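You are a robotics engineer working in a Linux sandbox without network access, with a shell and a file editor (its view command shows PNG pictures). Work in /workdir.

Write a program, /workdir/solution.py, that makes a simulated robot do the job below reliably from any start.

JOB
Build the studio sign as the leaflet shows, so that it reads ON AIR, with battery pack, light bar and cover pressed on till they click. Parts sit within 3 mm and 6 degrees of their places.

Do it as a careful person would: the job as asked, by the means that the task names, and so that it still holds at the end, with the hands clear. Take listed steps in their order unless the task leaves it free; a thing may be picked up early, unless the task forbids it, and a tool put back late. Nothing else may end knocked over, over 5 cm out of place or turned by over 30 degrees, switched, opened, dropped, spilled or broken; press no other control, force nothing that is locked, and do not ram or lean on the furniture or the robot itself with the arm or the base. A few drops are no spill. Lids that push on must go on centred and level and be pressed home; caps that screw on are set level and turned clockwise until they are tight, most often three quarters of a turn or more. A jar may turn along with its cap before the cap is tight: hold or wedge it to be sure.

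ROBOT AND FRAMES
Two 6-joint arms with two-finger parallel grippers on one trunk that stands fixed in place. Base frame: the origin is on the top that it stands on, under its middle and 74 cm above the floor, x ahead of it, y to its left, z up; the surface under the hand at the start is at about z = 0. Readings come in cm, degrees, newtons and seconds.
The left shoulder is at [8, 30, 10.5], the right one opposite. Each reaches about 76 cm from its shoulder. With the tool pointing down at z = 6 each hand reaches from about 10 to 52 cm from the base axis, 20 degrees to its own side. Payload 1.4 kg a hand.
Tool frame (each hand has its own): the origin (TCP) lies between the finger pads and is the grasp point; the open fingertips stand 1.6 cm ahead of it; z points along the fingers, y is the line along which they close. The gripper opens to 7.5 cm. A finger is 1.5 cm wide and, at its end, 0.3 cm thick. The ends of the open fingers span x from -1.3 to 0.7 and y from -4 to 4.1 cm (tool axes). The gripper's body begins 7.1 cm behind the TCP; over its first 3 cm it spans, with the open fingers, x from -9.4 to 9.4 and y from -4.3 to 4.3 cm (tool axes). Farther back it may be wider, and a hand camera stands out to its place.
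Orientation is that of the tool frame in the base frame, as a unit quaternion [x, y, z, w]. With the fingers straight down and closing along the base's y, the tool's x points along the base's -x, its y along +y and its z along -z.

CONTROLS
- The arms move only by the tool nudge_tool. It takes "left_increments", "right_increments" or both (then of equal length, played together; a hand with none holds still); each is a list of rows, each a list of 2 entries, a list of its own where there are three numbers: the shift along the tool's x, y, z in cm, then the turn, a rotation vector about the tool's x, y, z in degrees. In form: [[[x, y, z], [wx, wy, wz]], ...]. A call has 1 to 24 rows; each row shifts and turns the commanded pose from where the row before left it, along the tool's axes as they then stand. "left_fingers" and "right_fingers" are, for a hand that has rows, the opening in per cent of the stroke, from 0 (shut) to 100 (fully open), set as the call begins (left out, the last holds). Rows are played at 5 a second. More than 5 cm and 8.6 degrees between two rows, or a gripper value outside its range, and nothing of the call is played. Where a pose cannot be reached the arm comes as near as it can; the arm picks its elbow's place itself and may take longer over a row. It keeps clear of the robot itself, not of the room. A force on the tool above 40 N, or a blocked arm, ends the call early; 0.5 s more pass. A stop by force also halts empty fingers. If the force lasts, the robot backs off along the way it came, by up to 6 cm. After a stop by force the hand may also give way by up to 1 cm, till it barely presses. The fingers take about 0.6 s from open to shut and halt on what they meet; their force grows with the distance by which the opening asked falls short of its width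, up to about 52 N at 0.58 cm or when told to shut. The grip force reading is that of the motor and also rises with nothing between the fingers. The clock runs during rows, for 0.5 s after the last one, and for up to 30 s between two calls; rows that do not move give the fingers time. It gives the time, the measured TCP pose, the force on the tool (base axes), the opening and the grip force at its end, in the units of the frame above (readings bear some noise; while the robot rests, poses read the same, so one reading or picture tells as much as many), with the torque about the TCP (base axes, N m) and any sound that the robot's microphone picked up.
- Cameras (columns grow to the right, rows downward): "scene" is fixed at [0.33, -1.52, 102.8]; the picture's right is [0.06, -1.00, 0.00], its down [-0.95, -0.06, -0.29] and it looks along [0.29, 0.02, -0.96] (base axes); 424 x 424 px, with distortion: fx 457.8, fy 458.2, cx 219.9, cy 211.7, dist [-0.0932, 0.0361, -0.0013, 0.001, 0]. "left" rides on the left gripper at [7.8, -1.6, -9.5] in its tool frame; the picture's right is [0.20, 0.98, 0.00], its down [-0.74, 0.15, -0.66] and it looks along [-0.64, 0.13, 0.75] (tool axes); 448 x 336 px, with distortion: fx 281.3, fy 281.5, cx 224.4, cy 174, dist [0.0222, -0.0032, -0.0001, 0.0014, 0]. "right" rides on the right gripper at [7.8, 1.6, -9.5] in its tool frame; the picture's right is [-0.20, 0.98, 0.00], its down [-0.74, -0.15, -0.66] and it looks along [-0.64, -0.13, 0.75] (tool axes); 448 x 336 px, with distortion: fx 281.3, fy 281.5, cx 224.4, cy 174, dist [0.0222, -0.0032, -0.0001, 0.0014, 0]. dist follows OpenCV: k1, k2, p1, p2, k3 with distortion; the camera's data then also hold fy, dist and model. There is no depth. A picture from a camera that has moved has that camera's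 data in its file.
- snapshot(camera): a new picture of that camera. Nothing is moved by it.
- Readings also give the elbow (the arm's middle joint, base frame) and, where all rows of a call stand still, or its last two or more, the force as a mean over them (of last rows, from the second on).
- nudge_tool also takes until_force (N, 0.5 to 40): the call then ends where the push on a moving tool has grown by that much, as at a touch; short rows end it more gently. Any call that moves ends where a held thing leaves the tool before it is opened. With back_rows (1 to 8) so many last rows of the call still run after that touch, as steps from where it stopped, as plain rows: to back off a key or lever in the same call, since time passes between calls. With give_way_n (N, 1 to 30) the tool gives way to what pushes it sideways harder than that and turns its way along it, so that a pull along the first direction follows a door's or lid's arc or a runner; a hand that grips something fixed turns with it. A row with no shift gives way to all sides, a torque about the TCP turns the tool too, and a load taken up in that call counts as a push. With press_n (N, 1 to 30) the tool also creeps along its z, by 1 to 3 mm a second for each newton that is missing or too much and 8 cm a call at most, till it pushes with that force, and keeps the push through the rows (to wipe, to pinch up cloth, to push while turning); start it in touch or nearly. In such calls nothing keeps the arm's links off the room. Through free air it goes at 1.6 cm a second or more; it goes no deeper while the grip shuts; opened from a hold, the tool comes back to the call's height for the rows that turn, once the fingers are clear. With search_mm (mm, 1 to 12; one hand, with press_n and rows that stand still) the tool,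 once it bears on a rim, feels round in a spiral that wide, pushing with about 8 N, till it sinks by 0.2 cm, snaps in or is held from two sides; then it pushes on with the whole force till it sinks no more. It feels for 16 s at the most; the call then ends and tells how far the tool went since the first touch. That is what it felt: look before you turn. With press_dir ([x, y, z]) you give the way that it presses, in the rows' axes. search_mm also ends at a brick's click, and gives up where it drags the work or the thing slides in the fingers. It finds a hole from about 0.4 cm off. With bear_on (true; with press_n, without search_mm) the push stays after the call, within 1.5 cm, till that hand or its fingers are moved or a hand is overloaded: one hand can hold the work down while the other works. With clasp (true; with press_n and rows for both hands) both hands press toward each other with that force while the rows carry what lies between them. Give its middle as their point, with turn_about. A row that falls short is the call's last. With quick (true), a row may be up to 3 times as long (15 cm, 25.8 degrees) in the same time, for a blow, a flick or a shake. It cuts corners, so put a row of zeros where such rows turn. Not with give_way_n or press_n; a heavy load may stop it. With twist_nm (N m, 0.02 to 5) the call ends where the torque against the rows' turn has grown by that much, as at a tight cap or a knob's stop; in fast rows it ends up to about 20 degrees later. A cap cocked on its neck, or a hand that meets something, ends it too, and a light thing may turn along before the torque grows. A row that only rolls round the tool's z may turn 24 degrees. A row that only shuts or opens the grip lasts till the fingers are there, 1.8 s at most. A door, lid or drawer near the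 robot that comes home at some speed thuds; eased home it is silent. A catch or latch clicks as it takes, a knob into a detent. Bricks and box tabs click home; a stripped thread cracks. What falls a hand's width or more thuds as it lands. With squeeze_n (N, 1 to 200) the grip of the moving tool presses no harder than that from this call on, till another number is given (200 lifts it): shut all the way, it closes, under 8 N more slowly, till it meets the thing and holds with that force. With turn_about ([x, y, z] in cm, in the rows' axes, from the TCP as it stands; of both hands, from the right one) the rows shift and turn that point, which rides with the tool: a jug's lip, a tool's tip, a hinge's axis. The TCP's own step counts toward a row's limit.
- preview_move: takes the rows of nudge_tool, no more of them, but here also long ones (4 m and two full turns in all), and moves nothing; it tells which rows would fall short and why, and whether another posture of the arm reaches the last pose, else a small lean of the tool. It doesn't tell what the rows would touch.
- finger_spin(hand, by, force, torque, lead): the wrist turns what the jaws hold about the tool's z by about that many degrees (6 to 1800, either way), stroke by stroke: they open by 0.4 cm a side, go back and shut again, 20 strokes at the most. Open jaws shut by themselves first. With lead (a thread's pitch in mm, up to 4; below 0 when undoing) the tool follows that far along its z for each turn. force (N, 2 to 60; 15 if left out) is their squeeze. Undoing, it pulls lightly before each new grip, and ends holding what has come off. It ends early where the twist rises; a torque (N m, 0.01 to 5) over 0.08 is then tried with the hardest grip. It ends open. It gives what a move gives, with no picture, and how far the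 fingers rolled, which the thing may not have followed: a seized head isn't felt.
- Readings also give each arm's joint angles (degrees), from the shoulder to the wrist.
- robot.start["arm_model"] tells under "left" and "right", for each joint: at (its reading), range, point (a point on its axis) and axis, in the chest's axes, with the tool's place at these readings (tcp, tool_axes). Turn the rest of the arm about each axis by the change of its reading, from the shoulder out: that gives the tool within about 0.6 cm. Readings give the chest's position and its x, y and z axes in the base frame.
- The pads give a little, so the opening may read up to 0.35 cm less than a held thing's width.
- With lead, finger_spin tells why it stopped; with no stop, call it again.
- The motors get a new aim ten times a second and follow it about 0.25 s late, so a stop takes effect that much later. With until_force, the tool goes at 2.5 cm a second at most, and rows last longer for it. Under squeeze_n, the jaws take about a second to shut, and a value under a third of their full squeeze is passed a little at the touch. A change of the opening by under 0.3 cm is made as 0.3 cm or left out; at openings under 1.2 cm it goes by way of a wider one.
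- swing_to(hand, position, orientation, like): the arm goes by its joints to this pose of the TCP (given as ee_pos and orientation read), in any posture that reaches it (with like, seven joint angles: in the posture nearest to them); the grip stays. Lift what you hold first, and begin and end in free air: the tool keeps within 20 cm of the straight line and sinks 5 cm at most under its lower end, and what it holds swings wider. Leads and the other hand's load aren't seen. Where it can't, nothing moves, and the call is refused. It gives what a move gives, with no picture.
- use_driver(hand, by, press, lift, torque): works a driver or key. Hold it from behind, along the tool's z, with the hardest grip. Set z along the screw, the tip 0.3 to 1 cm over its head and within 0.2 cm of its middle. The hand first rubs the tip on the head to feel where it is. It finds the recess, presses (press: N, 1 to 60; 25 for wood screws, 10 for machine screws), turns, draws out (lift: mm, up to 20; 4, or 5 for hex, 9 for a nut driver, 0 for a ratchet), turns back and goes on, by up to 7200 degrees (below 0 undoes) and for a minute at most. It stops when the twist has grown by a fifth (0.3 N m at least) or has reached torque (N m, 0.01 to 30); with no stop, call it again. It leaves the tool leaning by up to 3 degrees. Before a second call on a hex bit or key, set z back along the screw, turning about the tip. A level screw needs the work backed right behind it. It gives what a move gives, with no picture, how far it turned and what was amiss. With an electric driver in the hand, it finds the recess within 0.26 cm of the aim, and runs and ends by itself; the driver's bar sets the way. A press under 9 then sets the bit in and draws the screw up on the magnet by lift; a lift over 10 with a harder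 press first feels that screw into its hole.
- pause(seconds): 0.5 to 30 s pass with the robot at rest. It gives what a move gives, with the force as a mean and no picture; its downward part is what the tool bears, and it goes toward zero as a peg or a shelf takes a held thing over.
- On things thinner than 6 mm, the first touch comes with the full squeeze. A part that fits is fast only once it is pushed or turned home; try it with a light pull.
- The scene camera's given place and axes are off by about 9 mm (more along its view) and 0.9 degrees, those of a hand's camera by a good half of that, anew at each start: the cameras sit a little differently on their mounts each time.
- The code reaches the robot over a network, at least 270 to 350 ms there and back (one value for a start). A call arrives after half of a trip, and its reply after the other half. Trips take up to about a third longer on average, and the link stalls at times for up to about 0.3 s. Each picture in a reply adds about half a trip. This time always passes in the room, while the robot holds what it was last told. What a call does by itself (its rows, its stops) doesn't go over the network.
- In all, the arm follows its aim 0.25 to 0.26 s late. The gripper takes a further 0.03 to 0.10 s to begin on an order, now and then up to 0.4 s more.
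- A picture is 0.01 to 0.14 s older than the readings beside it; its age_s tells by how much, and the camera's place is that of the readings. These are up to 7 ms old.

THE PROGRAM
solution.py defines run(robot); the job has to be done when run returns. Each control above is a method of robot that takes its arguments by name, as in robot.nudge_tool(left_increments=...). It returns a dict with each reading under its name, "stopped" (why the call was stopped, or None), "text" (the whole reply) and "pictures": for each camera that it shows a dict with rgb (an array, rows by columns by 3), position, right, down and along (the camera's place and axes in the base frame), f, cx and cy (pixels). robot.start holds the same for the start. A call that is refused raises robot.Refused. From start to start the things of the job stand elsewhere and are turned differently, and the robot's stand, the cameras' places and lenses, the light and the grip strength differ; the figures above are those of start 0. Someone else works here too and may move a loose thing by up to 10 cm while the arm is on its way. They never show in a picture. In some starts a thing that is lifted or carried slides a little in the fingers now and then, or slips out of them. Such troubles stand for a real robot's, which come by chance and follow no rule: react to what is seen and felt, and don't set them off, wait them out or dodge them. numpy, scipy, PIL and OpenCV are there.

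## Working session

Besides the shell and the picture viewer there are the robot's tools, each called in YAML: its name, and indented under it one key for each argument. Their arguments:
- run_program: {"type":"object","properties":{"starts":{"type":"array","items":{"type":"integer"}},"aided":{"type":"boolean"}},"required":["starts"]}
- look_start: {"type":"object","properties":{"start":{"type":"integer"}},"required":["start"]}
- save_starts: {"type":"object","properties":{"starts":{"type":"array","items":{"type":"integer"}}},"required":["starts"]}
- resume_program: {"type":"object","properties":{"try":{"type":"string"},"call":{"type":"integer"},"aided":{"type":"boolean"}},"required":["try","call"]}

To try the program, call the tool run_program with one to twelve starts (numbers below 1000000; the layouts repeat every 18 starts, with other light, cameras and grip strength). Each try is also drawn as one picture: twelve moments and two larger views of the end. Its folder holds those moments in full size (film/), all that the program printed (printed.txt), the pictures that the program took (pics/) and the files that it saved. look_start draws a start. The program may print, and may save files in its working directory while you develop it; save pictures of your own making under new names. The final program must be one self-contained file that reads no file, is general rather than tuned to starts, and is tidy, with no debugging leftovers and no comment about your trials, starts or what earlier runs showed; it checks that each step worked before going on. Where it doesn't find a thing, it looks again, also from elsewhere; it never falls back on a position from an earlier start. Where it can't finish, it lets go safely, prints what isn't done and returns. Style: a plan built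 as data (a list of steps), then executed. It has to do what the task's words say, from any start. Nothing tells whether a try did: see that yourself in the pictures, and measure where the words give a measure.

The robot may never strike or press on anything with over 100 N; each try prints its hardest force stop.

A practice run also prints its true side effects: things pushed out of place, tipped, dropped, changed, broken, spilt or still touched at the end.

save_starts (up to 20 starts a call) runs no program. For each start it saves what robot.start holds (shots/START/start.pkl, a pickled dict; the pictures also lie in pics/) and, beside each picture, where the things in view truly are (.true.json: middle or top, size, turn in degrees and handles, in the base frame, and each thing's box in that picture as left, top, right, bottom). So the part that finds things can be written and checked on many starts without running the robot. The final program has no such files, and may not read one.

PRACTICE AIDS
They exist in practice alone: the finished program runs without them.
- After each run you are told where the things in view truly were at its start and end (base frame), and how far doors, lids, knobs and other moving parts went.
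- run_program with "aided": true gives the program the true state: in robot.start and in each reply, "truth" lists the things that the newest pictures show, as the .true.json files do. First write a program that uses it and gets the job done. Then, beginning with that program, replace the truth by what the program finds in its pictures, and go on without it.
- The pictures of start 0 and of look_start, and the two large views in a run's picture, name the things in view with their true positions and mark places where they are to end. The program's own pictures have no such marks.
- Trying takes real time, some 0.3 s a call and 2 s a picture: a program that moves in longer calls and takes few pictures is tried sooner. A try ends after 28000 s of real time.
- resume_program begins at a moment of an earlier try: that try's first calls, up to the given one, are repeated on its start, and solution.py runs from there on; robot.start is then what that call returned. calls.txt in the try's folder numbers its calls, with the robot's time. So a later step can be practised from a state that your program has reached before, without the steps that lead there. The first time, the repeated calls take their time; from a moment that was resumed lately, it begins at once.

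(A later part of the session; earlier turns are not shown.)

```bash
cd /workdir; cat src/d_view.py src/e_hand.py src/f_space.py
```

```text
# ---------------------------------------------------------------- pictures

HEADINGS = 12


class View:
    """An undistorted picture with the pose of its camera (x right, y down, z along)."""

    def __init__(self, picture, camera):
        self.camera, self.f = camera, float(picture["f"])
        self.centre = np.array([picture["cx"], picture["cy"]], float)
        lens = np.array([[self.f, 0, picture["cx"]], [0, picture.get("fy", self.f), picture["cy"]], [0, 0, 1]])
        ideal = np.array([[self.f, 0, picture["cx"]], [0, self.f, picture["cy"]], [0, 0, 1]])
        rgb = np.asarray(picture["rgb"], np.float32)
        self.size = rgb.shape[1::-1]
        maps = cv2.initUndistortRectifyMap(lens, np.array(picture.get("dist", [0] * 5), float), None, ideal,
                                           self.size, cv2.CV_32FC1)
        self.rgb = cv2.GaussianBlur(cv2.remap(rgb, *maps, cv2.INTER_CUBIC, borderMode=cv2.BORDER_REPLICATE), (0, 0), 0.6)
        self.rgb = np.maximum(self.rgb, 0)
        tone = 25 * np.log(self.rgb + 40)
        grey = tone.mean(2, keepdims=True)
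        self.tone = grey + 2 * cv2.GaussianBlur(tone - grey, (0, 0), 0.5)
        self.frame = (maps[0] > 2) & (maps[0] < self.size[0] - 3) & (maps[1] > 2) & (maps[1] < self.size[1] - 3)
        self.frame[[0, 1, -2, -1]] = False
        self.frame[:, [0, 1, -2, -1]] = False
        self.free = self.frame
        u, _, v = np.linalg.svd(np.column_stack([picture["right"], picture["down"], picture["along"]]))
        self.T = pose(u @ v, picture["position"])
        self.ridge_maps, self.arm, self.fit = {}, None, 0

    def project(self, points):
        local = (np.asarray(points, float) - self.T[:3, 3]) @ self.T[:3, :3]
        depth = local[..., 2:]
        return np.where(depth > 1, self.centre + self.f * local[..., :2] / np.maximum(depth, 1), -1e4)

    def rays(self, pixels):
        flat = (np.asarray(pixels, float) - self.centre) / self.f
        return np.concatenate([flat, np.ones_like(flat[..., :1])], -1) @ self.T[:3, :3].T

    def at_height(self, pixels, z):
        rays = self.rays(pixels)
        return self.T[:3, 3] + rays * ((z - self.T[2, 3]) / np.minimum(rays[..., 2:], -1e-3))

    def lookup(self, image, pixels, *layer):
        """Nearest pixels of an image; its border stands for all that lies outside."""
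        u = np.clip(np.rint(pixels[..., 0]), 0, self.size[0] - 1).astype(np.intp)
        v = np.clip(np.rint(pixels[..., 1]), 0, self.size[1] - 1).astype(np.intp)
        return image[(v, u, *layer)]

    def sees(self, points):
        return self.lookup(self.free, self.project(points))

    def ridges(self, spread):
        """For each of HEADINGS normals, how near every pixel lies to an edge with that normal (0 to 1)."""
        if spread not in self.ridge_maps:
            gx = cv2.Sobel(self.tone, cv2.CV_32F, 1, 0, scale=1 / 8)
            gy = cv2.Sobel(self.tone, cv2.CV_32F, 0, 1, scale=1 / 8)
            xx, xy, yy = [cv2.GaussianBlur((a * b).sum(2), (0, 0), 0.6) for a, b in ((gx, gx), (gx, gy), (gy, gy))]
            strength = np.sqrt(np.hypot(xx - yy, 2 * xy))
            angle = 0.5 * np.arctan2(2 * xy, xx - yy)
            u, v = np.meshgrid(*[np.arange(n, dtype=np.float32) for n in self.size])
            crest = self.free & (strength > 0.7)
            for s in (-1, 1):
                crest &= strength >= cv2.remap(strength, u + s * np.cos(angle), v + s * np.sin(angle), cv2.INTER_LINEAR)
            weight = crest * np.minimum(1, strength / 2.5)
            maps = []
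            for k in range(HEADINGS):
                off = np.abs((angle - k * np.pi / HEADINGS + np.pi / 2) % np.pi - np.pi / 2)
                layer = (weight * np.clip(1.8 - off / 0.25, 0, 1)).astype(np.float32)
                maps.append(np.minimum(1, cv2.GaussianBlur(layer, (0, 0), spread) * 2.5 * spread))
            self.ridge_maps[spread] = np.array(maps)
        return self.ridge_maps[spread]

    def steps(self, pixels, normals, reach):
        """The colour steps along each normal, at every half pixel within reach: exact offset and strength (0 for none)."""
        offsets = np.arange(-reach - 1.5, reach + 1.51, 0.5)
        line = pixels[:, None] + offsets[:, None] * normals[:, None]
        sideways = (normals[:, ::-1] * (1, -1))[:, None]
        profile = sum(cv2.remap(self.tone, (line + k * sideways).astype(np.float32), None, cv2.INTER_LINEAR,
                                borderMode=cv2.BORDER_REPLICATE) for k in (-1, 0, 1)) / 3
        slope = np.linalg.norm(profile[:, 4:] + profile[:, 3:-1] - profile[:, 1:-3] - profile[:, :-4], axis=2) / 3
        before, middle, after = slope[:, :-2], slope[:, 1:-1], slope[:, 2:]
        crest = (middle >= before) & (middle > after) & (middle > 0.55) & self.lookup(self.free, line[:, 3:-3])
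        fine = 0.25 * (before - after) / np.minimum(before - 2 * middle + after, -1e-6)
        return offsets[3:-3] + np.clip(fine, -0.3, 0.3), crest * middle


def likeliest_steps(offsets, strengths, expected, reach):
    """For each expected offset, the likeliest step of every line: its offset and how far to trust it."""
    order = np.argsort(-strengths, axis=1)[:, :8]
    offsets, strengths = [np.take_along_axis(a, order, 1) for a in (offsets, strengths)]
    near = np.exp(-0.5 * ((offsets[:, None] - np.reshape(expected, (-1, 1))) / (0.6 * reach)) ** 2)
    best = (near * (strengths / (strengths + 2))[:, None]).argmax(2)
    return np.take_along_axis(offsets, best, 1), np.minimum(1, np.take_along_axis(strengths, best, 1) / 2.5)


def agreement(miss, trust):
    return trust * np.exp(-0.5 * (miss / 0.8) ** 2)


def visible_edges(view, shape, T, others=()):
    """Indices of the shape's edge samples that the view shows; others are (shape, pose) pairs that may hide them."""
    eye = view.T[:3, 3]
    ray = apply(inv(T), eye) - shape.points
    ray /= np.linalg.norm(ray, axis=1, keepdims=True)
    a, b = (ray * shape.face_a).sum(1), (ray * shape.face_b).sum(1)
    keep = np.where(shape.sharp, np.maximum(a, b) > 0.02, a * b <= 0) & (np.abs((ray * shape.tangents).sum(1)) < 0.97)
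    points = apply(T, shape.points)
    index = np.flatnonzero(keep & view.sees(points))
    for other, place in [(shape, T), *others]:
        if len(index):
            index = index[~other.hides(place, points[index], eye)]
    return index


def outline(view, points, tangents):
    """Pixels of edge points and the edges' normals in the picture."""
    pixels = view.project(points)
    along = view.project(points + 0.02 * tangents) - pixels
    along /= np.linalg.norm(along, axis=-1, keepdims=True) + 1e-12
    return pixels, along[..., ::-1] * (1, -1)


def pixel_jacobian(view, points, normals, pivot):
    """How far edge points move along their normals (pixels) for a shift (cm) and a turn (degrees) about pivot."""
    local = (points - view.T[:3, 3]) @ view.T[:3, :3]
    slope = np.column_stack([normals, -(normals * local[:, :2]).sum(1) / local[:, 2]]) * (view.f / local[:, 2:])
    slope = slope @ view.T[:3, :3].T
    return np.hstack([slope, np.radians(np.cross(points - pivot, slope))])


def edge_evidence(view, points, tangents, reach, pivot):
    """Normal equations for moving the edges onto the picture's steps, and which samples lie on one already."""
    if len(points) == 0:
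        return np.zeros((6, 6)), np.zeros(6), np.zeros(0)
    pixels, normals = outline(view, points, tangents)
    miss, trust = [a[:, 0] for a in likeliest_steps(*view.steps(pixels, normals, reach), 0, reach)]
    weight = trust / (1 + (miss / (0.3 * reach)) ** 2) ** 2
    J = pixel_jacobian(view, points, normals, pivot)
    return J.T @ (J * weight[:, None]), J.T @ (weight * miss), agreement(miss, trust)


def edge_samples(views, shape, T, others=(), motion=np.eye(4)):
    """For each view, the points and tangents of the edges (shape at T) that it shows once the shape has made the motion."""
    found = []
    for view in views:
        index = visible_edges(view, shape, motion @ T, others)
        found.append((view, apply(T, shape.points[index]), shape.tangents[index] @ T[:3, :3].T))
    return found


def moved(samples, motion):
    return [(view, apply(motion, points), tangents @ motion[:3, :3].T) for view, points, tangents in samples]


def fit_motion(samples, pivot, covariance, reaches, motion=np.eye(4)):
    """The likeliest motion that lays edge samples on their pictures' steps, its normal equations and each sample's fit."""
    prior = np.linalg.inv(covariance)
    for reach in reaches:
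        evidence = [edge_evidence(*sample, reach, pivot) for sample in moved(samples, motion)]
        H, g = sum(e[0] for e in evidence), sum(e[1] for e in evidence)
        so_far = untwist(motion, pivot)
        motion = twist(np.linalg.solve(H + prior, g - prior @ so_far), pivot) @ motion
    return motion, H, g + H @ so_far, np.concatenate([e[2] for e in evidence])


def twists(steps, pivot):
    """The motions of many steps at once."""
    motions = np.tile(np.eye(4), (len(steps), 1, 1))
    motions[:, :3, :3] = Rotation.from_rotvec(steps[:, 3:], degrees=True).as_matrix()
    motions[:, :3, 3] = steps[:, :3] + pivot - motions[:, :3, :3] @ pivot
    return motions


def ridge_score(view, points, tangents, motions, spread):
    """Mean edge response of the points under each of many small motions."""
    _, normals = outline(view, points, tangents)
    heading = np.rint(np.arctan2(normals[:, 1], normals[:, 0]) / np.pi * HEADINGS).astype(np.intp) % HEADINGS
    points = np.vstack([points.T, np.ones(len(points))]).astype(np.float32)
    scores = []
    for some in np.array_split(motions, 1 + len(motions) // 2000):
        local = (inv(view.T) @ some)[:, :3].astype(np.float32) @ points
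        scale = view.f / np.maximum(local[:, 2], 1)
        u = np.clip(local[:, 0] * scale + float(view.centre[0] + 0.5), 0, view.size[0] - 1).astype(np.intp)
        v = np.clip(local[:, 1] * scale + float(view.centre[1] + 0.5), 0, view.size[1] - 1).astype(np.intp)
        scores.append(view.ridges(spread)[heading, v, u].mean(1))
    return np.concatenate(scores)


def likely_motions(samples, pivot, covariance, pixels):
    """Searches the motions that the covariance allows, up to about so many pixels; gives the best few and the grid's step."""
    samples = [(view, p[::1 + len(p) // 250], t[::1 + len(p) // 250]) for view, p, t in samples if len(p)]
    root = np.linalg.cholesky(covariance)
    J = np.vstack([pixel_jacobian(view, p, outline(view, p, t)[1], pivot) for view, p, t in samples]) @ root
    _, sigma, axes = np.linalg.svd(J / math.sqrt(len(J)), full_matrices=False)
    sigma = np.maximum(sigma, 1e-9)
    reach = np.minimum(3.4 * sigma, pixels)
    step = 1.5
    while np.prod(2 * (reach // step) + 1) > 160000:
        step *= 1.1
    grid = lattice(*[np.arange(-(r // step), r // step + 1) for r in reach])
    grid = grid[np.linalg.norm(grid * step / reach, axis=1) <= 1]
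    motions = twists((grid * step / sigma) @ axes @ root.T, pivot)
    score = sum(len(p) * ridge_score(view, p, t, motions, round(step)) for view, p, t in samples) / len(J)
    score -= 0.003 * ((grid * step / sigma) ** 2).sum(1)
    best = []
    while len(best) < 4 + step and score.max() > -1:
        best.append(motions[score.argmax()])
        score[np.abs(grid - grid[score.argmax()]).max(1) <= 1] = -1
    return best, step


def slid_motions(samples, motion, covariance):
    """Long edges fit anywhere along themselves: gives the motions slid along them that suit the other edges best."""
    tangents = np.vstack([t for _, _, t in samples])
    found = []
    for along in np.linalg.eigh(tangents.T @ tangents)[1].T[1:]:
        across = moved([(view, p[keep], t[keep]) for view, p, t in samples
                        for keep in [np.abs(t @ along) < 0.8] if keep.any()], motion)
        along = motion[:3, :3] @ along
        reach = min(4.0, 4 * math.sqrt(along @ covariance[:3, :3] @ along))
        slides = np.array([shift(s * along) for s in np.arange(-reach, reach, 0.04)])
        if across and reach > 0.15:
            score = sum(len(p) * ridge_score(view, p, t, slides, 1) for view, p, t in across)
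            if np.linalg.norm(slides[score.argmax(), :3, 3]) > 0.1:
                found.append(slides[score.argmax()] @ motion)
    return found


def polished_motion(samples, pivot, covariance, motion, count=300, reach=12):
    """Neighbouring edges offer many fits a pixel or two apart: runs a crowd of linear fits and gives the best."""
    lines = [(view, p, *outline(view, p, t)) for view, p, t in moved(samples, motion) if len(p)]
    J = np.vstack([pixel_jacobian(view, p, normals, pivot) for view, p, _, normals in lines])
    steps = [np.vstack(a) for a in zip(*[view.steps(pixels, normals, reach) for view, _, pixels, normals in lines])]
    offsets, trusts = [a.astype(np.float32).ravel() for a in likeliest_steps(*steps, np.arange(-reach, reach + 0.1, 0.5), 2)]
    middles = np.arange(len(J)) * (4 * reach + 1) + 2 * reach
    prior, so_far = np.linalg.inv(covariance), untwist(motion, pivot)
    crowd = np.vstack([np.random.default_rng(len(J)).multivariate_normal(
        np.zeros(6), np.linalg.inv(prior / 2 + J.T @ J / len(J) / pixels ** 2), count // 3) for pixels in (0.4, 0.8, 1.4)])
    J, outer = J.astype(np.float32), (J[:, :, None] * J[:, None]).reshape(-1, 36).astype(np.float32)
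    for scale in (1.6, 1.3, 1.0, 0.8, 0.7, 0.7, None):
        slid = crowd.astype(np.float32) @ J.T
        index = middles + np.clip(np.rint(2 * slid), -2 * reach, 2 * reach).astype(np.intp)
        miss, trust, pull = offsets[index] - slid, trusts[index], (crowd + so_far) @ prior
        if scale:
            weight = trust / (1 + (miss / scale) ** 2) ** 2
            crowd += np.linalg.solve((weight @ outer).reshape(-1, 6, 6) + prior, ((weight * miss) @ J - pull)[..., None])[..., 0]
    return twist(crowd[(agreement(miss, trust).sum(1) - 0.5 * (pull * (crowd + so_far)).sum(1)).argmax()], pivot) @ motion


def match_edges(sampler, pivot, covariance):
    """The motion that best lays a model on its pictures, and the samples with their fit (0 to 1).

    The sampler gives the edges that show after a motion. A coarse search is followed by finer ones round its result.
    """
    prior = np.linalg.inv(covariance)

    def merit(fit):
        step = untwist(fit[0], pivot)
        return fit[3].sum() - 0.5 * step @ prior @ step

    def fitted(starts, reaches):
        return [fit_motion(samples, pivot, covariance, reaches, start) for start in starts]

    motion, samples, coarse = np.eye(4), sampler(np.eye(4)), True
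    for pixels in (200, 12, 12, 12, 12):
        if sum(len(points) for _, points, _ in samples) < 12:
            return motion, samples, np.zeros(1)
        best = stay = fitted([motion], (2, 2))[0]
        if coarse:
            starts, step = likely_motions(moved(samples, motion), pivot, covariance, pixels)
            best = max([best] + fitted([start @ motion for start in starts],
                                       [r for r in (8, 8, 6, 6, 4, 4) if r <= 2.7 * step] + [3, 2, 2]), key=merit)
            coarse = step > 2.5
        best = max([best] + fitted(slid_motions(samples, best[0], covariance), (3, 3, 2, 2)), key=merit)
        best = max([best] + fitted([polished_motion(samples, pivot, covariance, best[0])], (2, 2)), key=merit)
        motion, samples = best[0], sampler(best[0])
        if merit(best) - merit(stay) < 0.01 * len(best[3]) and not coarse:
            break
    motion, _, _, fit = fitted([motion], (2, 2))[0]
    return motion, samples, fit if len(fit) >= 12 else np.zeros(1)


def cover(view, hulls, grow):
    """The pixels covered by convex bodies, each given by its corners."""
    mask = np.zeros(view.size[::-1], np.uint8)
    for hull in hulls:
        hull = np.asarray(hull, float)
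        depth = (hull - view.T[:3, 3]) @ view.T[:3, 2] - 1.1
        cuts = [a + (b - a) * da / (da - db) for a, da in zip(hull, depth) for b, db in zip(hull, depth) if da > 0 > db]
        if depth.max() > 0:
            pixels = view.project(np.vstack([hull[depth > 0], *cuts]))
            corners = cv2.convexHull(np.rint(np.clip(pixels, -3e4, 3e4) * 8).astype(np.int32))
            cv2.fillConvexPoly(mask, corners, 1, shift=3)
    return cv2.dilate(mask, cv2.getStructuringElement(cv2.MORPH_ELLIPSE, (2 * grow + 1,) * 2)) > 0


# ---------------------------------------------------------------- the gripper as its own camera sees it

STROKE = 7.5
FINGER = {"tip out": (0.53, 0.26, 1.67), "tip in": (0.48, 0.0, 1.62), "tip far": (-0.78, -0.03, 1.5),
          "knee": (0.54, 0.75, -1.09), "flank": (0.545, 1.62, -3.17), "shoulder": (0.54, 2.1, -4.29),
          "root in": (0.66, 0.35, -6.05), "root far": (-7.49, 0.37, -6.05),
          "heel": (0.54, 2.5, -5.3), "root out": (0.66, 2.65, -6.2)}
FINGER_HULLS = (("tip out", "tip in", "tip far", "knee", "root in", "root far"),
                ("knee", "flank", "shoulder", "heel", "root out", "root in", "root far"))


def nominal_mount(side):
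    s = SIDE[side]
    u, _, v = np.linalg.svd([[0.2029 * s, -0.7387, -0.6428], [0.9792, 0.153 * s, 0.1332 * s], [0, -0.6564, 0.7544]])
    return pose(u @ v, (7.79, -1.61 * s, -9.49))


def finger_point(name, sign, opening):
    x, y, z = FINGER[name]
    return np.array([x, sign * (y + opening / 2), z])


def finger_outline(mount, opening):
    """Points and tangents (tool frame) on the silhouette of both fingers."""
    points, tangents = [], []
    for sign in (-1, 1):
        lines = [("tip out", "knee", 7, 1), ("knee", "flank", 7, 1), ("flank", "shoulder", 7, 1),
                 ("tip out", "tip in", 2, 1)]
        beyond = sign * mount[1, 3] - opening / 2
        if beyond < -0.6:
            lines += [("tip in", "tip far", 3, 1), ("tip far", "root far", 14, 0.62)]
        if beyond > 0.5:
            lines += [("tip in", "root in", 12, 0.82)]
        for a, b, n, share in lines:
            a, b = finger_point(a, sign, opening), finger_point(b, sign, opening)
            points += [a + (b - a) * share * (i + 1) / (n + 1) for i in range(n)]
            tangents += [unit(b - a)] * n
    return np.array(points), np.array(tangents)


def finger_hulls(opening):
    return [[finger_point(name, sign, opening) for name in names] for sign in (-1, 1) for names in FINGER_HULLS]


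def gripper_mask(view, mount, opening):
    """The pixels that the camera's own gripper covers."""
    hulls = finger_hulls(opening)
    hulls += [lattice((front, -6), span, (-6.05, -8.5))
              for front, span in ((0.66, (opening / 2 - 3.6, opening / 2 + 2.6)), (-1.2, (-opening / 2 - 2.7, 4)))]
    return cover(view, [apply(view.T @ inv(mount), hull) for hull in hulls], 3)


def fit_mount(side, shots):
    """The camera's true pose in the tool frame, from (view, opening) pairs that show the fingers, and its merit."""
    mount = nominal_mount(side)
    for view, _ in shots:
        view.T = mount
    samples = [(view, *finger_outline(mount, opening)) for view, opening in shots]
    motion, _, fit = match_edges(lambda _: samples, mount[:3, 3], 0.5 ** 2 * np.eye(6))
    return inv(motion) @ mount, fit.mean()


# ---------------------------------------------------------------- free space

def finger_balls():
    """Balls (x, y from the pad outward, z, radius) that fill one finger."""
    balls = []
    for z in (1.45, 1.0, 0.5, -0.1, -0.8, -1.6, -2.5, -3.6, -4.9):
        inner = np.interp(z, (-6.05, 1.62), (0.36, 0))
        r = (np.interp(z, (-6.2, -4.29, -1.09, 1.67), (2.75, 2.1, 0.75, 0.26)) - inner) / 2
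        near, far = 0.58 - r, np.interp(z, (-6.05, 1.5), (-7.9, -0.8)) + r
        balls += [(x, inner + r, z, r) for x in np.linspace(far, near, math.ceil((near - far) / (0.35 + r)) + 1)]
    return np.array(balls)


FINGER_BALLS = finger_balls()
BODY_BALLS = np.array([(x, y, -7.9, 1.8) for x in (-7.7, -5.3, -2.9, -0.6) for y in (-2.7, 0, 2.7)]
                      + [(-4.4, 0, z, 3.9) for z in (-11, -14, -17)] + [(x, 0, -12, 1.7) for x in (0.5, 3, 5.5)])


def gripper_balls(mount, opening):
    outward = FINGER_BALLS + (0, opening / 2, 0, 0)
    camera = np.append(mount[:3, 3] - mount[:3, 2], 2.6)
    return np.vstack([outward, outward * (1, -1, 1, 1), BODY_BALLS, camera])


def gripper_boxes(T, mount, opening):
    return [box((-9.9, -5, -9.6), (1.4, 5, -5.8), T), box((-8.2, -3.8, -19), (-0.6, 3.8, -9), T),
            box((-1, -1.7, -13.7), (7.2, 1.7, -10.3), T), box((-2.4, -2.4, -3.6), (2.4, 2.4, 1.2), T @ mount)] + [
        box((far, -wide, z - 2.6), (0.6, wide, z), T) for z, far, wide in
        ((1.7, -3.2, opening / 2 + 0.75), (-0.9, -5.6, opening / 2 + 1.8), (-3.5, -8, opening / 2 + 2.7))]


def link_boxes(chain):
    across = np.cross(Z, chain[2] - chain[0] + 1e-6)
    return [box((-r, -r, -r), (r, r, np.linalg.norm(b - a) + r), pose(tool_axes(b - a, across), a))
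            for a, b, r in zip([chain[0] * (1, 1, 0), *chain], chain, (5, 4.5, 5, 4, 3.5))]


def link_balls(chain):
    """Balls along the upper arm, the forearm and the wrist, for chains as forward gives them."""
    shoulder, elbow, pitch, wrist, motor = np.moveaxis(chain, -2, 0)
    centres = [shoulder + s * (elbow - shoulder) for s in (0.25, 0.5, 0.75)]
    centres += [elbow + s * (pitch - elbow) for s in (0, 0.2, 0.4, 0.6, 0.8)] + [pitch, wrist, motor]
    return np.stack(centres, -2), np.array([5, 5, 5, 6, 6, 5.5, 5, 5, 5, 4.5, 4.2])


def shell_balls(shape):
    """Small balls all over a shape's bounding box."""
    r = min(0.45, (shape.high - shape.low).min() / 2)
    axes = [np.linspace(a + r, b - r, math.ceil((b - a - 2 * r) / 1.1) + 1) for a, b in zip(shape.low, shape.high)]
    centres = lattice(*axes)
    return np.column_stack([centres, np.full(len(centres), r)])


def box(low, high, T=None):
    """An obstacle: its centre's pose and its half sizes."""
    low, high = np.array(low, float), np.array(high, float)
    return (np.eye(4) if T is None else T) @ shift((low + high) / 2), (high - low) / 2


def grown(boxes, by):
    return [(T, half + by) for T, half in boxes]


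def clearance(centres, radii, boxes, enough=4.0, table=0.0):
    """For each set of balls (n, k, 3), the least gap to the table and the boxes, up to enough."""
    n, k = centres.shape[:2]
    flat = centres.reshape(-1, 3).astype(np.float32)
    radii = np.tile(radii, n).astype(np.float32)
    bottom = flat[:, 2] - radii
    gaps = np.minimum(bottom - table, enough)
    slack = radii + enough
    for T, half in boxes:
        extent = np.abs(T[:3, :3]) @ half
        near = np.flatnonzero(bottom < T[2, 3] + extent[2] + enough)
        for axis in (1, 0):
            near = near[np.abs(flat[near, axis] - T[axis, 3]) < extent[axis] + slack[near]]
        if len(near):
            beyond = np.abs((flat[near] - T[:3, 3]) @ T[:3, :3]) - half
            distance = np.linalg.norm(np.maximum(beyond, 0), axis=1) + np.minimum(beyond.max(1), 0)
            gaps[near] = np.minimum(gaps[near], distance - radii[near])
    return gaps.reshape(n, k).min(1)


def ball_gap(a, b):
    """The least gap between two sets of balls (rows of x, y, z, radius)."""
    return (cdist(a[:, :3], b[:, :3]) - a[:, 3:] - b[:, 3]).min()


def carried(T, balls):
    return np.column_stack([apply(T, balls[:, :3]), balls[:, 3]])


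def screened(boxes, points, eye):
    """Which of the points the boxes hide from the eye."""
    hidden = np.zeros(len(points), bool)
    for T, half in boxes:
        start = (points - T[:3, 3]) @ T[:3, :3]
        ray = (eye - points) @ T[:3, :3] + 1e-9
        a, b = (-half - start) / ray, (half - start) / ray
        hidden |= np.maximum(np.minimum(a, b).max(1), 0) < np.minimum(np.maximum(a, b).min(1), 1)
    return hidden


JOINT_LEVER = np.array([0.7, 0.7, 0.6, 0.45, 0.35, 0.25])


def joint_line(a, b, step=1.0):
    """Postures from a to b, so close that nothing on the arm moves much more than step between them."""
    n = max(1, math.ceil(np.linalg.norm((b - a) * JOINT_LEVER) / step))
    return a + np.linspace(0, 1, n + 1)[1:, None] * (b - a)


def find_path(start, goal, is_free, rounds=600):
    """Corners of a free path in joint space (two trees grown toward each other), or None."""
    def passable(a, b):
        line = joint_line(a, b)
        return is_free(line[::-5]).all() and is_free(line).all()

    if passable(start, goal):
        return [start, goal]
    chance = np.random.default_rng(1)
    trees = [([start], [-1]), ([goal], [-1])]

    def grow(tree, aim):
        nodes, parents = tree
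        nearest = int(np.linalg.norm((np.array(nodes) - aim) * JOINT_LEVER, axis=1).argmin())
        line = joint_line(nodes[nearest], aim)
        free = is_free(line)
        reached = len(line) if free.all() else int(free.argmin()) - 1
        if reached <= 0:
            return False
        nodes.append(line[reached - 1])
        parents.append(nearest)
        return free.all()

    def branch(tree):
        nodes, parents = tree
        i, found = len(nodes) - 1, []
        while i >= 0:
            found.append(nodes[i])
            i = parents[i]
        return found

    for k in range(rounds):
        first, second = trees[k % 2], trees[1 - k % 2]
        stray = min(1.0, 0.3 + k / 40) * (chance.normal(size=6) * (20, 15, 20, 20, 20, 30) - (0, 15, 25, 10, 0, 0))
        if k > 30 and k % 3 == 0:
            first, second = sorted(trees, key=lambda tree: len(tree[0]))
            aim = first[0][chance.integers(len(first[0]))] + stray * chance.random()
        else:
            aim = start + chance.random() * (goal - start) + stray * (1 + (k > 200))
        grow(first, np.clip(aim, JOINT_LOW + 3, JOINT_HIGH - 3))
        if grow(second, first[0][-1]):
            path = branch(trees[0])[::-1] + branch(trees[1])[1:]
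            short = [path[0]]
            i = 0
            while i < len(path) - 1:
                i = next((j for j in range(len(path) - 1, i + 1, -1) if passable(path[i], path[j])), i + 1)
                short.append(path[i])
            return short
    return None
```

```bash
cd /workdir; cat src/g_arm.py src/h_world.py
```

```text
# ---------------------------------------------------------------- arms

class Trouble(Exception):
    """Something did not go as planned; the step may be tried again."""


BACKLASH = np.array([0.175, 0.1, 0.05, 0.07, 0.14, 0.05])


class Calibration:
    """A Kalman filter over where the robot stands on the site and how far each joint is off its reading.

    Its state: the stand (x, y, turn), then for each arm six lasting offsets and six that fade as the arm moves.
    """

    LASTING = {"left": slice(3, 9), "right": slice(15, 21)}
    FADING = {"left": slice(9, 15), "right": slice(21, 27)}
    WANDER, FADE_TRAVEL = 0.3, 35.0
    MODEL_ERROR = np.diag([0.01, 0.01, 0.01, 0.03, 0.03, 0.03]) ** 2

    def __init__(self, stand):
        self.stand = stand
        self.state = np.zeros(27)
        self.covariance = np.diag([1.2, 1.2, 1.0] + ([1.6, 1.0, 1.0, 2.7, 2.5, 2.7] + [self.WANDER] * 6) * 2) ** 2

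    def forget(self, side):
        self.covariance[self.LASTING[side], self.LASTING[side]] += np.eye(6)

    def base(self):
        return shift(*self.state[:2], 0) @ pose(rot(Z, self.state[2])) @ self.stand

    def offsets(self, side):
        return self.state[self.LASTING[side]] + self.state[self.FADING[side]]

    def forward(self, side, q):
        T, chain = forward(side, q + self.offsets(side))
        return self.base() @ T, apply(self.base(), chain)

    def inverse(self, side, T):
        return inverse(side, inv(self.base()) @ T) - self.offsets(side)

    def moved(self, side, change):
        keep = np.ones(27)
        keep[self.FADING[side]] = math.exp(-np.linalg.norm(change * JOINT_LEVER) / self.FADE_TRAVEL)
        self.state *= keep
        self.covariance = self.covariance * np.outer(keep, keep) + np.diag((1 - keep ** 2) * self.WANDER ** 2)
        self.covariance[self.FADING[side], self.FADING[side]] += np.diag(np.minimum(np.abs(change), BACKLASH) ** 2 / 4)

    def jacobian(self, side, q, pivot):
        """The hand's twist about pivot for a change of the state."""
        J = np.zeros((6, 27))
        J[:2, :2] = np.eye(2)
        J[:, 2] = np.append(np.radians(np.cross(Z, pivot - (*self.state[:2], 0))), Z)
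        T = self.forward(side, np.vstack([q, q + 0.01 * np.eye(6)]))[0]
        J[:, self.LASTING[side]] = J[:, self.FADING[side]] = np.column_stack(
            [untwist(A @ inv(T[0]), pivot) for A in T[1:]]) / 0.01
        return J

    def uncertainty(self, side, q, pivot):
        J = self.jacobian(side, q, pivot)
        return J @ self.covariance @ J.T + self.MODEL_ERROR

    def learn(self, side, q, pivot, H, g):
        """Takes in normal equations for the hand's twist about pivot."""
        J = self.jacobian(side, q, pivot)
        expected = H + H @ self.uncertainty(side, q, pivot) @ H + 1e-3 * np.eye(6)
        self.covariance = self.covariance * np.clip(g @ np.linalg.solve(expected, g) / 15, 1, 6)
        soften = np.linalg.inv(np.eye(6) + H @ self.MODEL_ERROR)
        self.covariance = np.linalg.inv(np.linalg.inv(self.covariance) + J.T @ soften @ H @ J)
        self.state += self.covariance @ J.T @ soften @ g


STILL = [[0, 0, 0], [0, 0, 0]]
JOINT_STIFFNESS = np.array([1.4, 1.4, 1.4, 0.175, 0.175, 0.175])
JOINT_JITTER = np.array([0.08, 0.25, 0.2, 0.14, 0.14, 0.14])
FOLDED, STRETCHED = np.array([-80.0, -18, 96, 78, 90, 0]), np.array([-90.0, 36, 40, 80, 90, 0])


def friction_band(q):
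    return np.array([0.36, max(0.5, 0.031 * wrist_radius(q)), 1.0, 0.74, 0.76, 0.68])


class Arm:
    """One arm. Its joints stick until the command leads them by a certain band, so every move adds that lead."""

    def __init__(self, robot, side, calibration):
        self.robot, self.side, self.calibration = robot, side, calibration
        self.mount, self.rest = nominal_mount(side), FOLDED
        self.part, self.hold, self.grasp, self.hitch = None, None, None, None
        self.clicked = False
        self.lead, self.heading, self.bias = np.zeros((3, 6))
        self.q = np.delete(robot.start[side + "_joint angles"], 2)
        self.read(robot.start)

    def is_parked(self):
        return np.abs(self.q - self.rest).max() < 5

    def band(self):
        return friction_band(self.q) + BACKLASH

    def drag(self, T):
        """The joints' friction (N) against lowering the tool from a pose."""
        above, below = self.joints(np.array([T, shift(0, 0, -0.1) @ T]))
        return 1000 * np.radians(np.abs(above - below)) @ (friction_band(above) * JOINT_STIFFNESS)

    def note(self, motors):
        """Takes in the motors' angles; the links follow them with some play."""
        q = np.clip(self.q, motors - BACKLASH, motors + BACKLASH)
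        self.calibration.moved(self.side, q - self.q)
        self.lead = self.lead - (q - self.q)
        self.q = q

    def read(self, reply):
        self.reply = reply
        q = np.delete(reply[self.side + "_joint angles"], 2)
        T = pose(Rotation.from_quat(reply[self.side + "_orientation"]).as_matrix(), reply[self.side + "_ee_pos"])
        weight = np.array([4, 4, 4, 0.5, 0.5, 0.5])
        A = weight[:, None] * joint_jacobian(self.side, q)
        miss = weight * untwist(T @ inv(forward(self.side, q)[0]), T[:3, 3])
        self.note(q + np.linalg.solve(A.T @ A + np.eye(6), A.T @ miss))
        self.opening = reply[self.side + "_opening"]

    def pose(self):
        return self.calibration.forward(self.side, self.q)[0]

    def joints(self, T):
        return self.calibration.inverse(self.side, T)

    def nudge(self, rows, advance=0, **options):
        """Plays rows that advance the joints' command by so much, and takes in what came of it."""
        reply = self.robot.nudge_tool(**{self.side + "_increments": rows}, **options)
        self.lead = self.lead + advance
        self.read(reply)
        self.hitch = self.reply["stopped"] or ("out of reach" if "out of reach" in self.reply["text"] else None)
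        if self.hitch:
            self.lead, self.heading = np.zeros(6), np.zeros(6)
        self.clicked = self.clicked or any(sound in str(self.reply.get("heard")) for sound in ("snap", "click"))
        if self.part is not None and ("left the tool" in (self.hitch or "")
                                      or self.opening < self.grasp.width - min(0.8, 0.6 * self.grasp.width)):
            part, self.part = self.part, None
            part.lose(self.pose() @ self.hold)
            raise Trouble(f"the {part.name} slipped out of the {self.side} hand")

    def command(self, aims):
        """Plays rows that take the joints' command through the aims; tells whether all of them were played."""
        dense = [self.q + self.lead]
        for aim in aims:
            T = forward(self.side, np.linspace(dense[-1], aim, 4))[0]
            distance, angle = 3 * np.max([gap(A, B) for A, B in zip(T, T[1:])], 0)
            dense += list(np.linspace(dense[-1], aim, 1 + max(1, math.ceil(max(distance / 4.7, angle / 8.2))))[1:])
        for batch in np.array_split(np.arange(1, len(dense)), math.ceil((len(dense) - 1) / 24)):
            T = forward(self.side, np.array(dense[batch[0] - 1:batch[-1] + 1]))[0]
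            steps = [inv(A) @ B for A, B in zip(T, T[1:])]
            self.nudge([[S[:3, 3].tolist(), rotvec(S[:3, :3]).tolist()] for S in steps], dense[batch[-1]] - dense[batch[0] - 1])
            if self.hitch:
                return False
        return True

    def follow(self, postures, touching=False, bias=None):
        """Takes the joints through the postures; a bias makes the tool bear on what it touches.

        In free air, whatever lead remains is known to be the band.
        """
        aims, before, band = [], self.q + self.bias * (bias is not None), self.band()
        self.bias = np.zeros(6) if bias is None else bias
        for q in np.array(postures) + self.bias:
            self.heading = np.where(np.abs(q - before) > 0.01, np.sign(q - before), self.heading)
            aims.append(q + self.heading * band)
            before = q
        done = self.command(aims + aims[-1:])
        if not touching and bias is None:
            self.lead = self.heading * self.band()
        return done

    def sweep(self, corners, speed):
        """Runs along a path in joint space, starting and ending gently."""
        line = np.vstack([self.q] + [joint_line(a, b, 0.5) for a, b in zip([self.q] + corners[1:], corners[1:])])
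        T = forward(self.side, line)[0]
        cost = [max(d / speed, a / (2.1 * speed), 1e-6) for d, a in (gap(A, B) for A, B in zip(T, T[1:]))]
        clock = np.append(0, np.cumsum(cost))
        n = math.ceil(clock[-1] + 2.5)
        pace = np.minimum(np.minimum(np.arange(1, n + 1) / 2, np.arange(n, 0, -1) / 3.5), 1)
        ticks = np.cumsum(pace) / pace.sum() * clock[-1]
        return self.follow(np.column_stack([np.interp(ticks, clock, joint) for joint in line.T]))

    def slide(self, *goals, step=0.7, start=None, **options):
        """Takes the tool along straight lines."""
        tools = [self.pose() if start is None else start]
        for goal in goals:
            distance, angle = gap(tools[-1], goal)
            n = max(1, math.ceil(max(distance / step, angle / (4 * step))))
            tools += [blend(tools[-1], goal, (i + 1) / n) for i in range(n)]
        postures = self.joints(np.array(tools[1:]))
        if leeway(postures).min() < -2:
            raise Trouble("a straight move is out of reach")
        if not self.follow(postures, **options):
            raise Trouble(f"the {self.side} arm was stopped: {self.hitch}")

    def settle(self, goal, points, tolerance, tries=5):
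        """Brings points (tool frame) to where the goal pose has them, moving as few joints as will do."""
        for attempt in range(tries + 1):
            T = self.calibration.forward(self.side, np.vstack([self.q, self.q + 0.01 * np.eye(6)]))[0]
            places = np.array([apply(A, points).ravel() for A in T])
            miss = apply(goal, points).ravel() - places[0]
            error = np.linalg.norm(miss.reshape(-1, 3), axis=1).max()
            if error < tolerance or attempt == tries:
                return error
            J = (places[1:] - places[0]).T / 0.01
            options = []
            for used in lattice(*[(0, 1)] * 6)[1:]:
                change = np.linalg.lstsq(J * used, miss, rcond=None)[0] * used
                jitter = JOINT_JITTER * used * np.where(change * self.heading > 0, 0.6, 1)
                options.append((((miss - J @ change) ** 2).sum() + ((J * jitter) ** 2).sum() + change @ change / 3000, change))
            self.follow([self.q + min(options, key=lambda option: option[0])[1]])

    def jacobian(self, point):
        return self.calibration.jacobian(self.side, self.q, apply(self.pose(), point))[:, Calibration.LASTING[self.side]]

    def bias_for(self, point, force):
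        """The lead of the joints' command that makes a point (tool frame) bear with a force (N)."""
        return np.degrees(np.array(force) @ self.jacobian(point)[:3] / 100) / JOINT_STIFFNESS

    def give(self, point):
        """The matrix that turns a force (N) at a point (tool frame) into how far the joints let it yield."""
        return self.jacobian(point)[:3] @ self.bias_for(point, np.eye(3)).T

    def push(self, point, forces):
        """Bears on what the tool touches at a point (tool frame) with each of the forces (N) in turn."""
        yielding = np.linalg.solve(self.jacobian(point), np.append(unit(np.sum(forces, 0)), (0, 0, 0)))
        self.heading = np.zeros(6)
        leads = self.bias_for(point, forces) + np.clip(2 * yielding, -1, 1) * self.band()
        return self.command(np.clip(self.q + leads, JOINT_LOW - 2, JOINT_HIGH + 2))

    def relax(self):
        self.heading = np.zeros(6)
        self.command([self.q + self.lead / 2, self.q])

    def fingers(self, opening):
        self.nudge([STILL], **{self.side + "_fingers": float(np.clip(100 * opening / STROKE, 0, 100))})

    def boxes(self, q=None):
        """The arm as obstacles."""
        T, chain = self.calibration.forward(self.side, self.q if q is None else q)
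        return gripper_boxes(T, self.mount, self.opening) + link_boxes(chain)


# ---------------------------------------------------------------- the work space and travel through it

BOARD = box((-BOARD_HALF[0], -BOARD_HALF[1], -1), (*BOARD_HALF, BOARD_TOP))
PLINTH = box((PLINTH_X - PLINTH_HALF[0], -PLINTH_HALF[1], 0), (PLINTH_X + PLINTH_HALF[0], PLINTH_HALF[1], PLINTH_TOP))
PANEL_CLIPS, COVER_RESTS = shift(0, -18.3, BOARD_TOP), shift(0, -29.5, 1.4)
HOLDERS = ([box((-0.76, -0.99, 0), (0.76, 0.99, POST_TOP), shift(PANEL_X, s * 11.81, 0)) for s in (-1, 1)]
           + [box((-0.34, -0.34, 0), (0.34, 0.34, PIN_TOP), shift(PANEL_X, s * PIN_Y, 0)) for s in (-1, 1)]
           + [box((-1.21, -2.31, BOARD_TOP), (1.21, 2.31, SOCKET_TOP), shift(x, y, 0)) for x, y in SOCKETS]
           + [box((x - 0.9, -1.3, 0), (x + 0.9, 1.3, 2), PANEL_CLIPS) for x in (-7.5, 7.5)]
           + [box((x - 0.6, -3.1, -0.8), (x + 0.6, 3.1, 0), COVER_RESTS) for x in (-9, 9)])
LEAFLET, LEAFLET_HALF = pose(rot(Y, 27), (16, 0, 0)), 21
NEIGHBOURS = [box((36, -150, 0), (50, 150, 100)), box((7.3, 37.2, 0), (17.8, 120, 6.5)), box((7.3, 46.5, 0), (18, 120, 8)),
              box((14, 52, 0), (40, 120, 28)), box((17.5, 36.8, 0), (20.2, 120, 3.2)), box((-16, -62, 0), (14, -38, 15))]
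FEET = [box((-5.5, -5.5, 0), (5.5, 5.5, 1)), box((-4, -4, 0), (4, 4, 6))] + [
    box((2, y - 10.5, 0), (10, y + 10.5, 1)) for y in (-FOOT_Y, FOOT_Y)]
MAST = box((-2.5, -2.5, 0), (2.5, 2.5, 120))
ABOVE_LOOSE_THINGS = 8.0


class World:
    """The arms, the parts and all that stands in the way, in the frame of the site."""

    def __init__(self, robot, parts):
        self.calibration = Calibration(np.eye(4))
        self.arms = {side: Arm(robot, side, self.calibration) for side in SIDE}
        self.parts = {part.name: part for part in parts}
        self.surroundings = []
        self.failures, self.fancy, self.chance = 0, np.zeros(3), np.random.default_rng(0)

    def think_again(self, failures):
        """After a failure other directions come into favour, so that the same thing is not simply tried again."""
        self.failures = min(failures, 3)
        self.fancy = self.failures * unit(self.chance.normal(size=3))

    def disfavour(self, directions):
        return np.linalg.norm(self.fancy) - directions @ self.fancy

    def other(self, arm):
        return self.arms["left" if arm.side == "right" else "right"]

    def free_arms(self):
        return [arm for arm in self.arms.values() if arm.part is None]

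    def on_bench(self, point):
        """Tells whether a point lies on the stretch of the table between the robot and the wall."""
        return apply(inv(self.calibration.base()), point)[0] > 0 and point[0] < 32 and abs(point[1]) < 58

    def holder(self, part):
        return next((arm for arm in self.arms.values() if arm.part is part), None)

    def standing(self, skip=()):
        """The parts whose places are known and that no hand holds."""
        return [part for part in self.parts.values() if part.pose is not None and not self.holder(part) and part not in skip]

    def obstacles(self, skip=()):
        base = self.calibration.base()
        return ([BOARD, PLINTH] + HOLDERS + self.surroundings + [(base @ T, half) for T, half in FEET + [MAST]]
                + [(part.pose @ T, half) for part in self.standing(skip) for T, half in part.boxes])

    def rooted(self, arm):
        """What an arm leaves in the way even when it is parked, with the berth that the robot gives it."""
        return grown(arm.boxes(arm.rest)[7:10], 1.2)

    def berth(self):
        """How much farther than from all else a hand must stay from the other arm's wrist, or the robot stops itself."""
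        return 2.2 + 0.5 * self.failures

    def balls(self, arm, postures, opening, load=None):
        """Centres and radii of the balls that fill the hand, its load (balls in the tool frame) and the arm."""
        T, chain = self.calibration.forward(arm.side, postures)
        hand = gripper_balls(arm.mount, opening)
        hand = hand if load is None else np.vstack([hand, load])
        links, radii = link_balls(chain)
        centres = hand[:, :3] @ T[:, :3, :3].transpose(0, 2, 1) + T[:, None, :3, 3]
        return np.concatenate([centres, links], 1), np.append(hand[:, 3], radii), T

    def own_clearance(self, arm, centres, radii):
        """The gap between a hand and its own arm's foot and upper arm."""
        hand, upper = centres[:, :-11], centres[:, -11:-8]
        foot = apply(self.calibration.base(), [(FOOT_X, SIDE[arm.side] * FOOT_Y, z) for z in (3, 9)])
        own = np.concatenate([upper, np.broadcast_to(foot, (len(centres), 2, 3))], 1)
        return (np.linalg.norm(hand[:, :, None] - own[:, None], axis=3) - radii[:-11, None] - 6).min((1, 2))

    def room(self, arm, postures, opening, obstacles, load=None):
        centres, radii, _ = self.balls(arm, postures, opening, load)
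        return np.minimum(clearance(centres, radii, obstacles, 6), self.own_clearance(arm, centres, radii))

    def margin(self, arm, q):
        spread = self.calibration.uncertainty(arm.side, q, self.calibration.forward(arm.side, q)[0][:3, 3])
        return 1.3 + 1.3 * math.sqrt(np.linalg.eigvalsh(spread[:3, :3])[-1])

    def load(self, arm):
        if arm.part is None:
            return None
        return carried(arm.hold, arm.part.balls)

    def route(self, arm, goal):
        """A path that keeps its distance and, but for its ends, stays above the loose things; None if there is none."""
        other = self.other(arm)
        rival, load = other.boxes(), self.load(arm)
        if self.room(arm, goal[None], arm.opening, self.obstacles() + rival[7:], load)[0] < -0.3:
            return None
        obstacles = self.obstacles() + rival + grown(rival[-1:], self.berth())
        if other.part is not None:
            obstacles += [(other.pose() @ other.hold @ T, half) for T, half in other.part.boxes]
        margin = self.margin(arm, goal)

        def measure(postures):
            centres, radii, T = self.balls(arm, postures, arm.opening, load)
            room = np.min([clearance(centres, radii, obstacles, margin + 0.1), self.own_clearance(arm, centres, radii),
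                           clearance(centres[:, -1:], radii[-1:] + self.berth(), rival, margin + 0.1, -math.inf)], 0)
            return room, (centres[..., 2] - radii).min(1), T[:, :3, 3]

        ends = np.array([arm.q, goal])
        end_room, end_low, end_place = measure(ends)

        def is_free(postures):
            room, low, place = measure(postures)
            away = np.linalg.norm((postures[:, None] - ends) * JOINT_LEVER, axis=2)
            aside = np.linalg.norm((place[:, None] - end_place)[..., :2], axis=2)
            return ((leeway(postures) >= min(2, leeway(ends).min() - 1))
                    & (room >= np.minimum(margin, (end_room - 0.15 + 0.15 * away).min(1)))
                    & (low >= np.minimum(ABOVE_LOOSE_THINGS, (end_low - 1.5 + 0.7 * aside).min(1))))

        return find_path(arm.q, goal, is_free)

    def way(self, arm, goal, make_way=2):
        """A path to a posture, or None. The arms make way for each other if they must, so many times at most."""
        if leeway(goal) < -2:
            return None
        other = self.other(arm)
        may_move = make_way and not other.is_parked()
        centres, radii, _ = self.balls(arm, goal[None], arm.opening, self.load(arm))
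        crowded = may_move and clearance(centres, radii, other.boxes(), table=-math.inf)[0] < 4
        path = None if crowded else self.route(arm, goal)
        if path is None and may_move:
            self.travel(other, other.rest, make_way - 1)
            path = self.route(arm, goal)
        return path

    def go_along(self, arm, path):
        if not arm.sweep(path, 3.4 if arm.part is None else 2.6):
            raise Trouble(f"the {arm.side} arm was stopped on its way: {arm.hitch}")

    def travel(self, arm, goal, make_way=2):
        path = self.way(arm, goal, make_way)
        if path is None:
            raise Trouble(f"no free way for the {arm.side} arm")
        self.go_along(arm, path)

    def park(self):
        for arm in self.arms.values():
            if not arm.is_parked():
                self.travel(arm, arm.rest)
```

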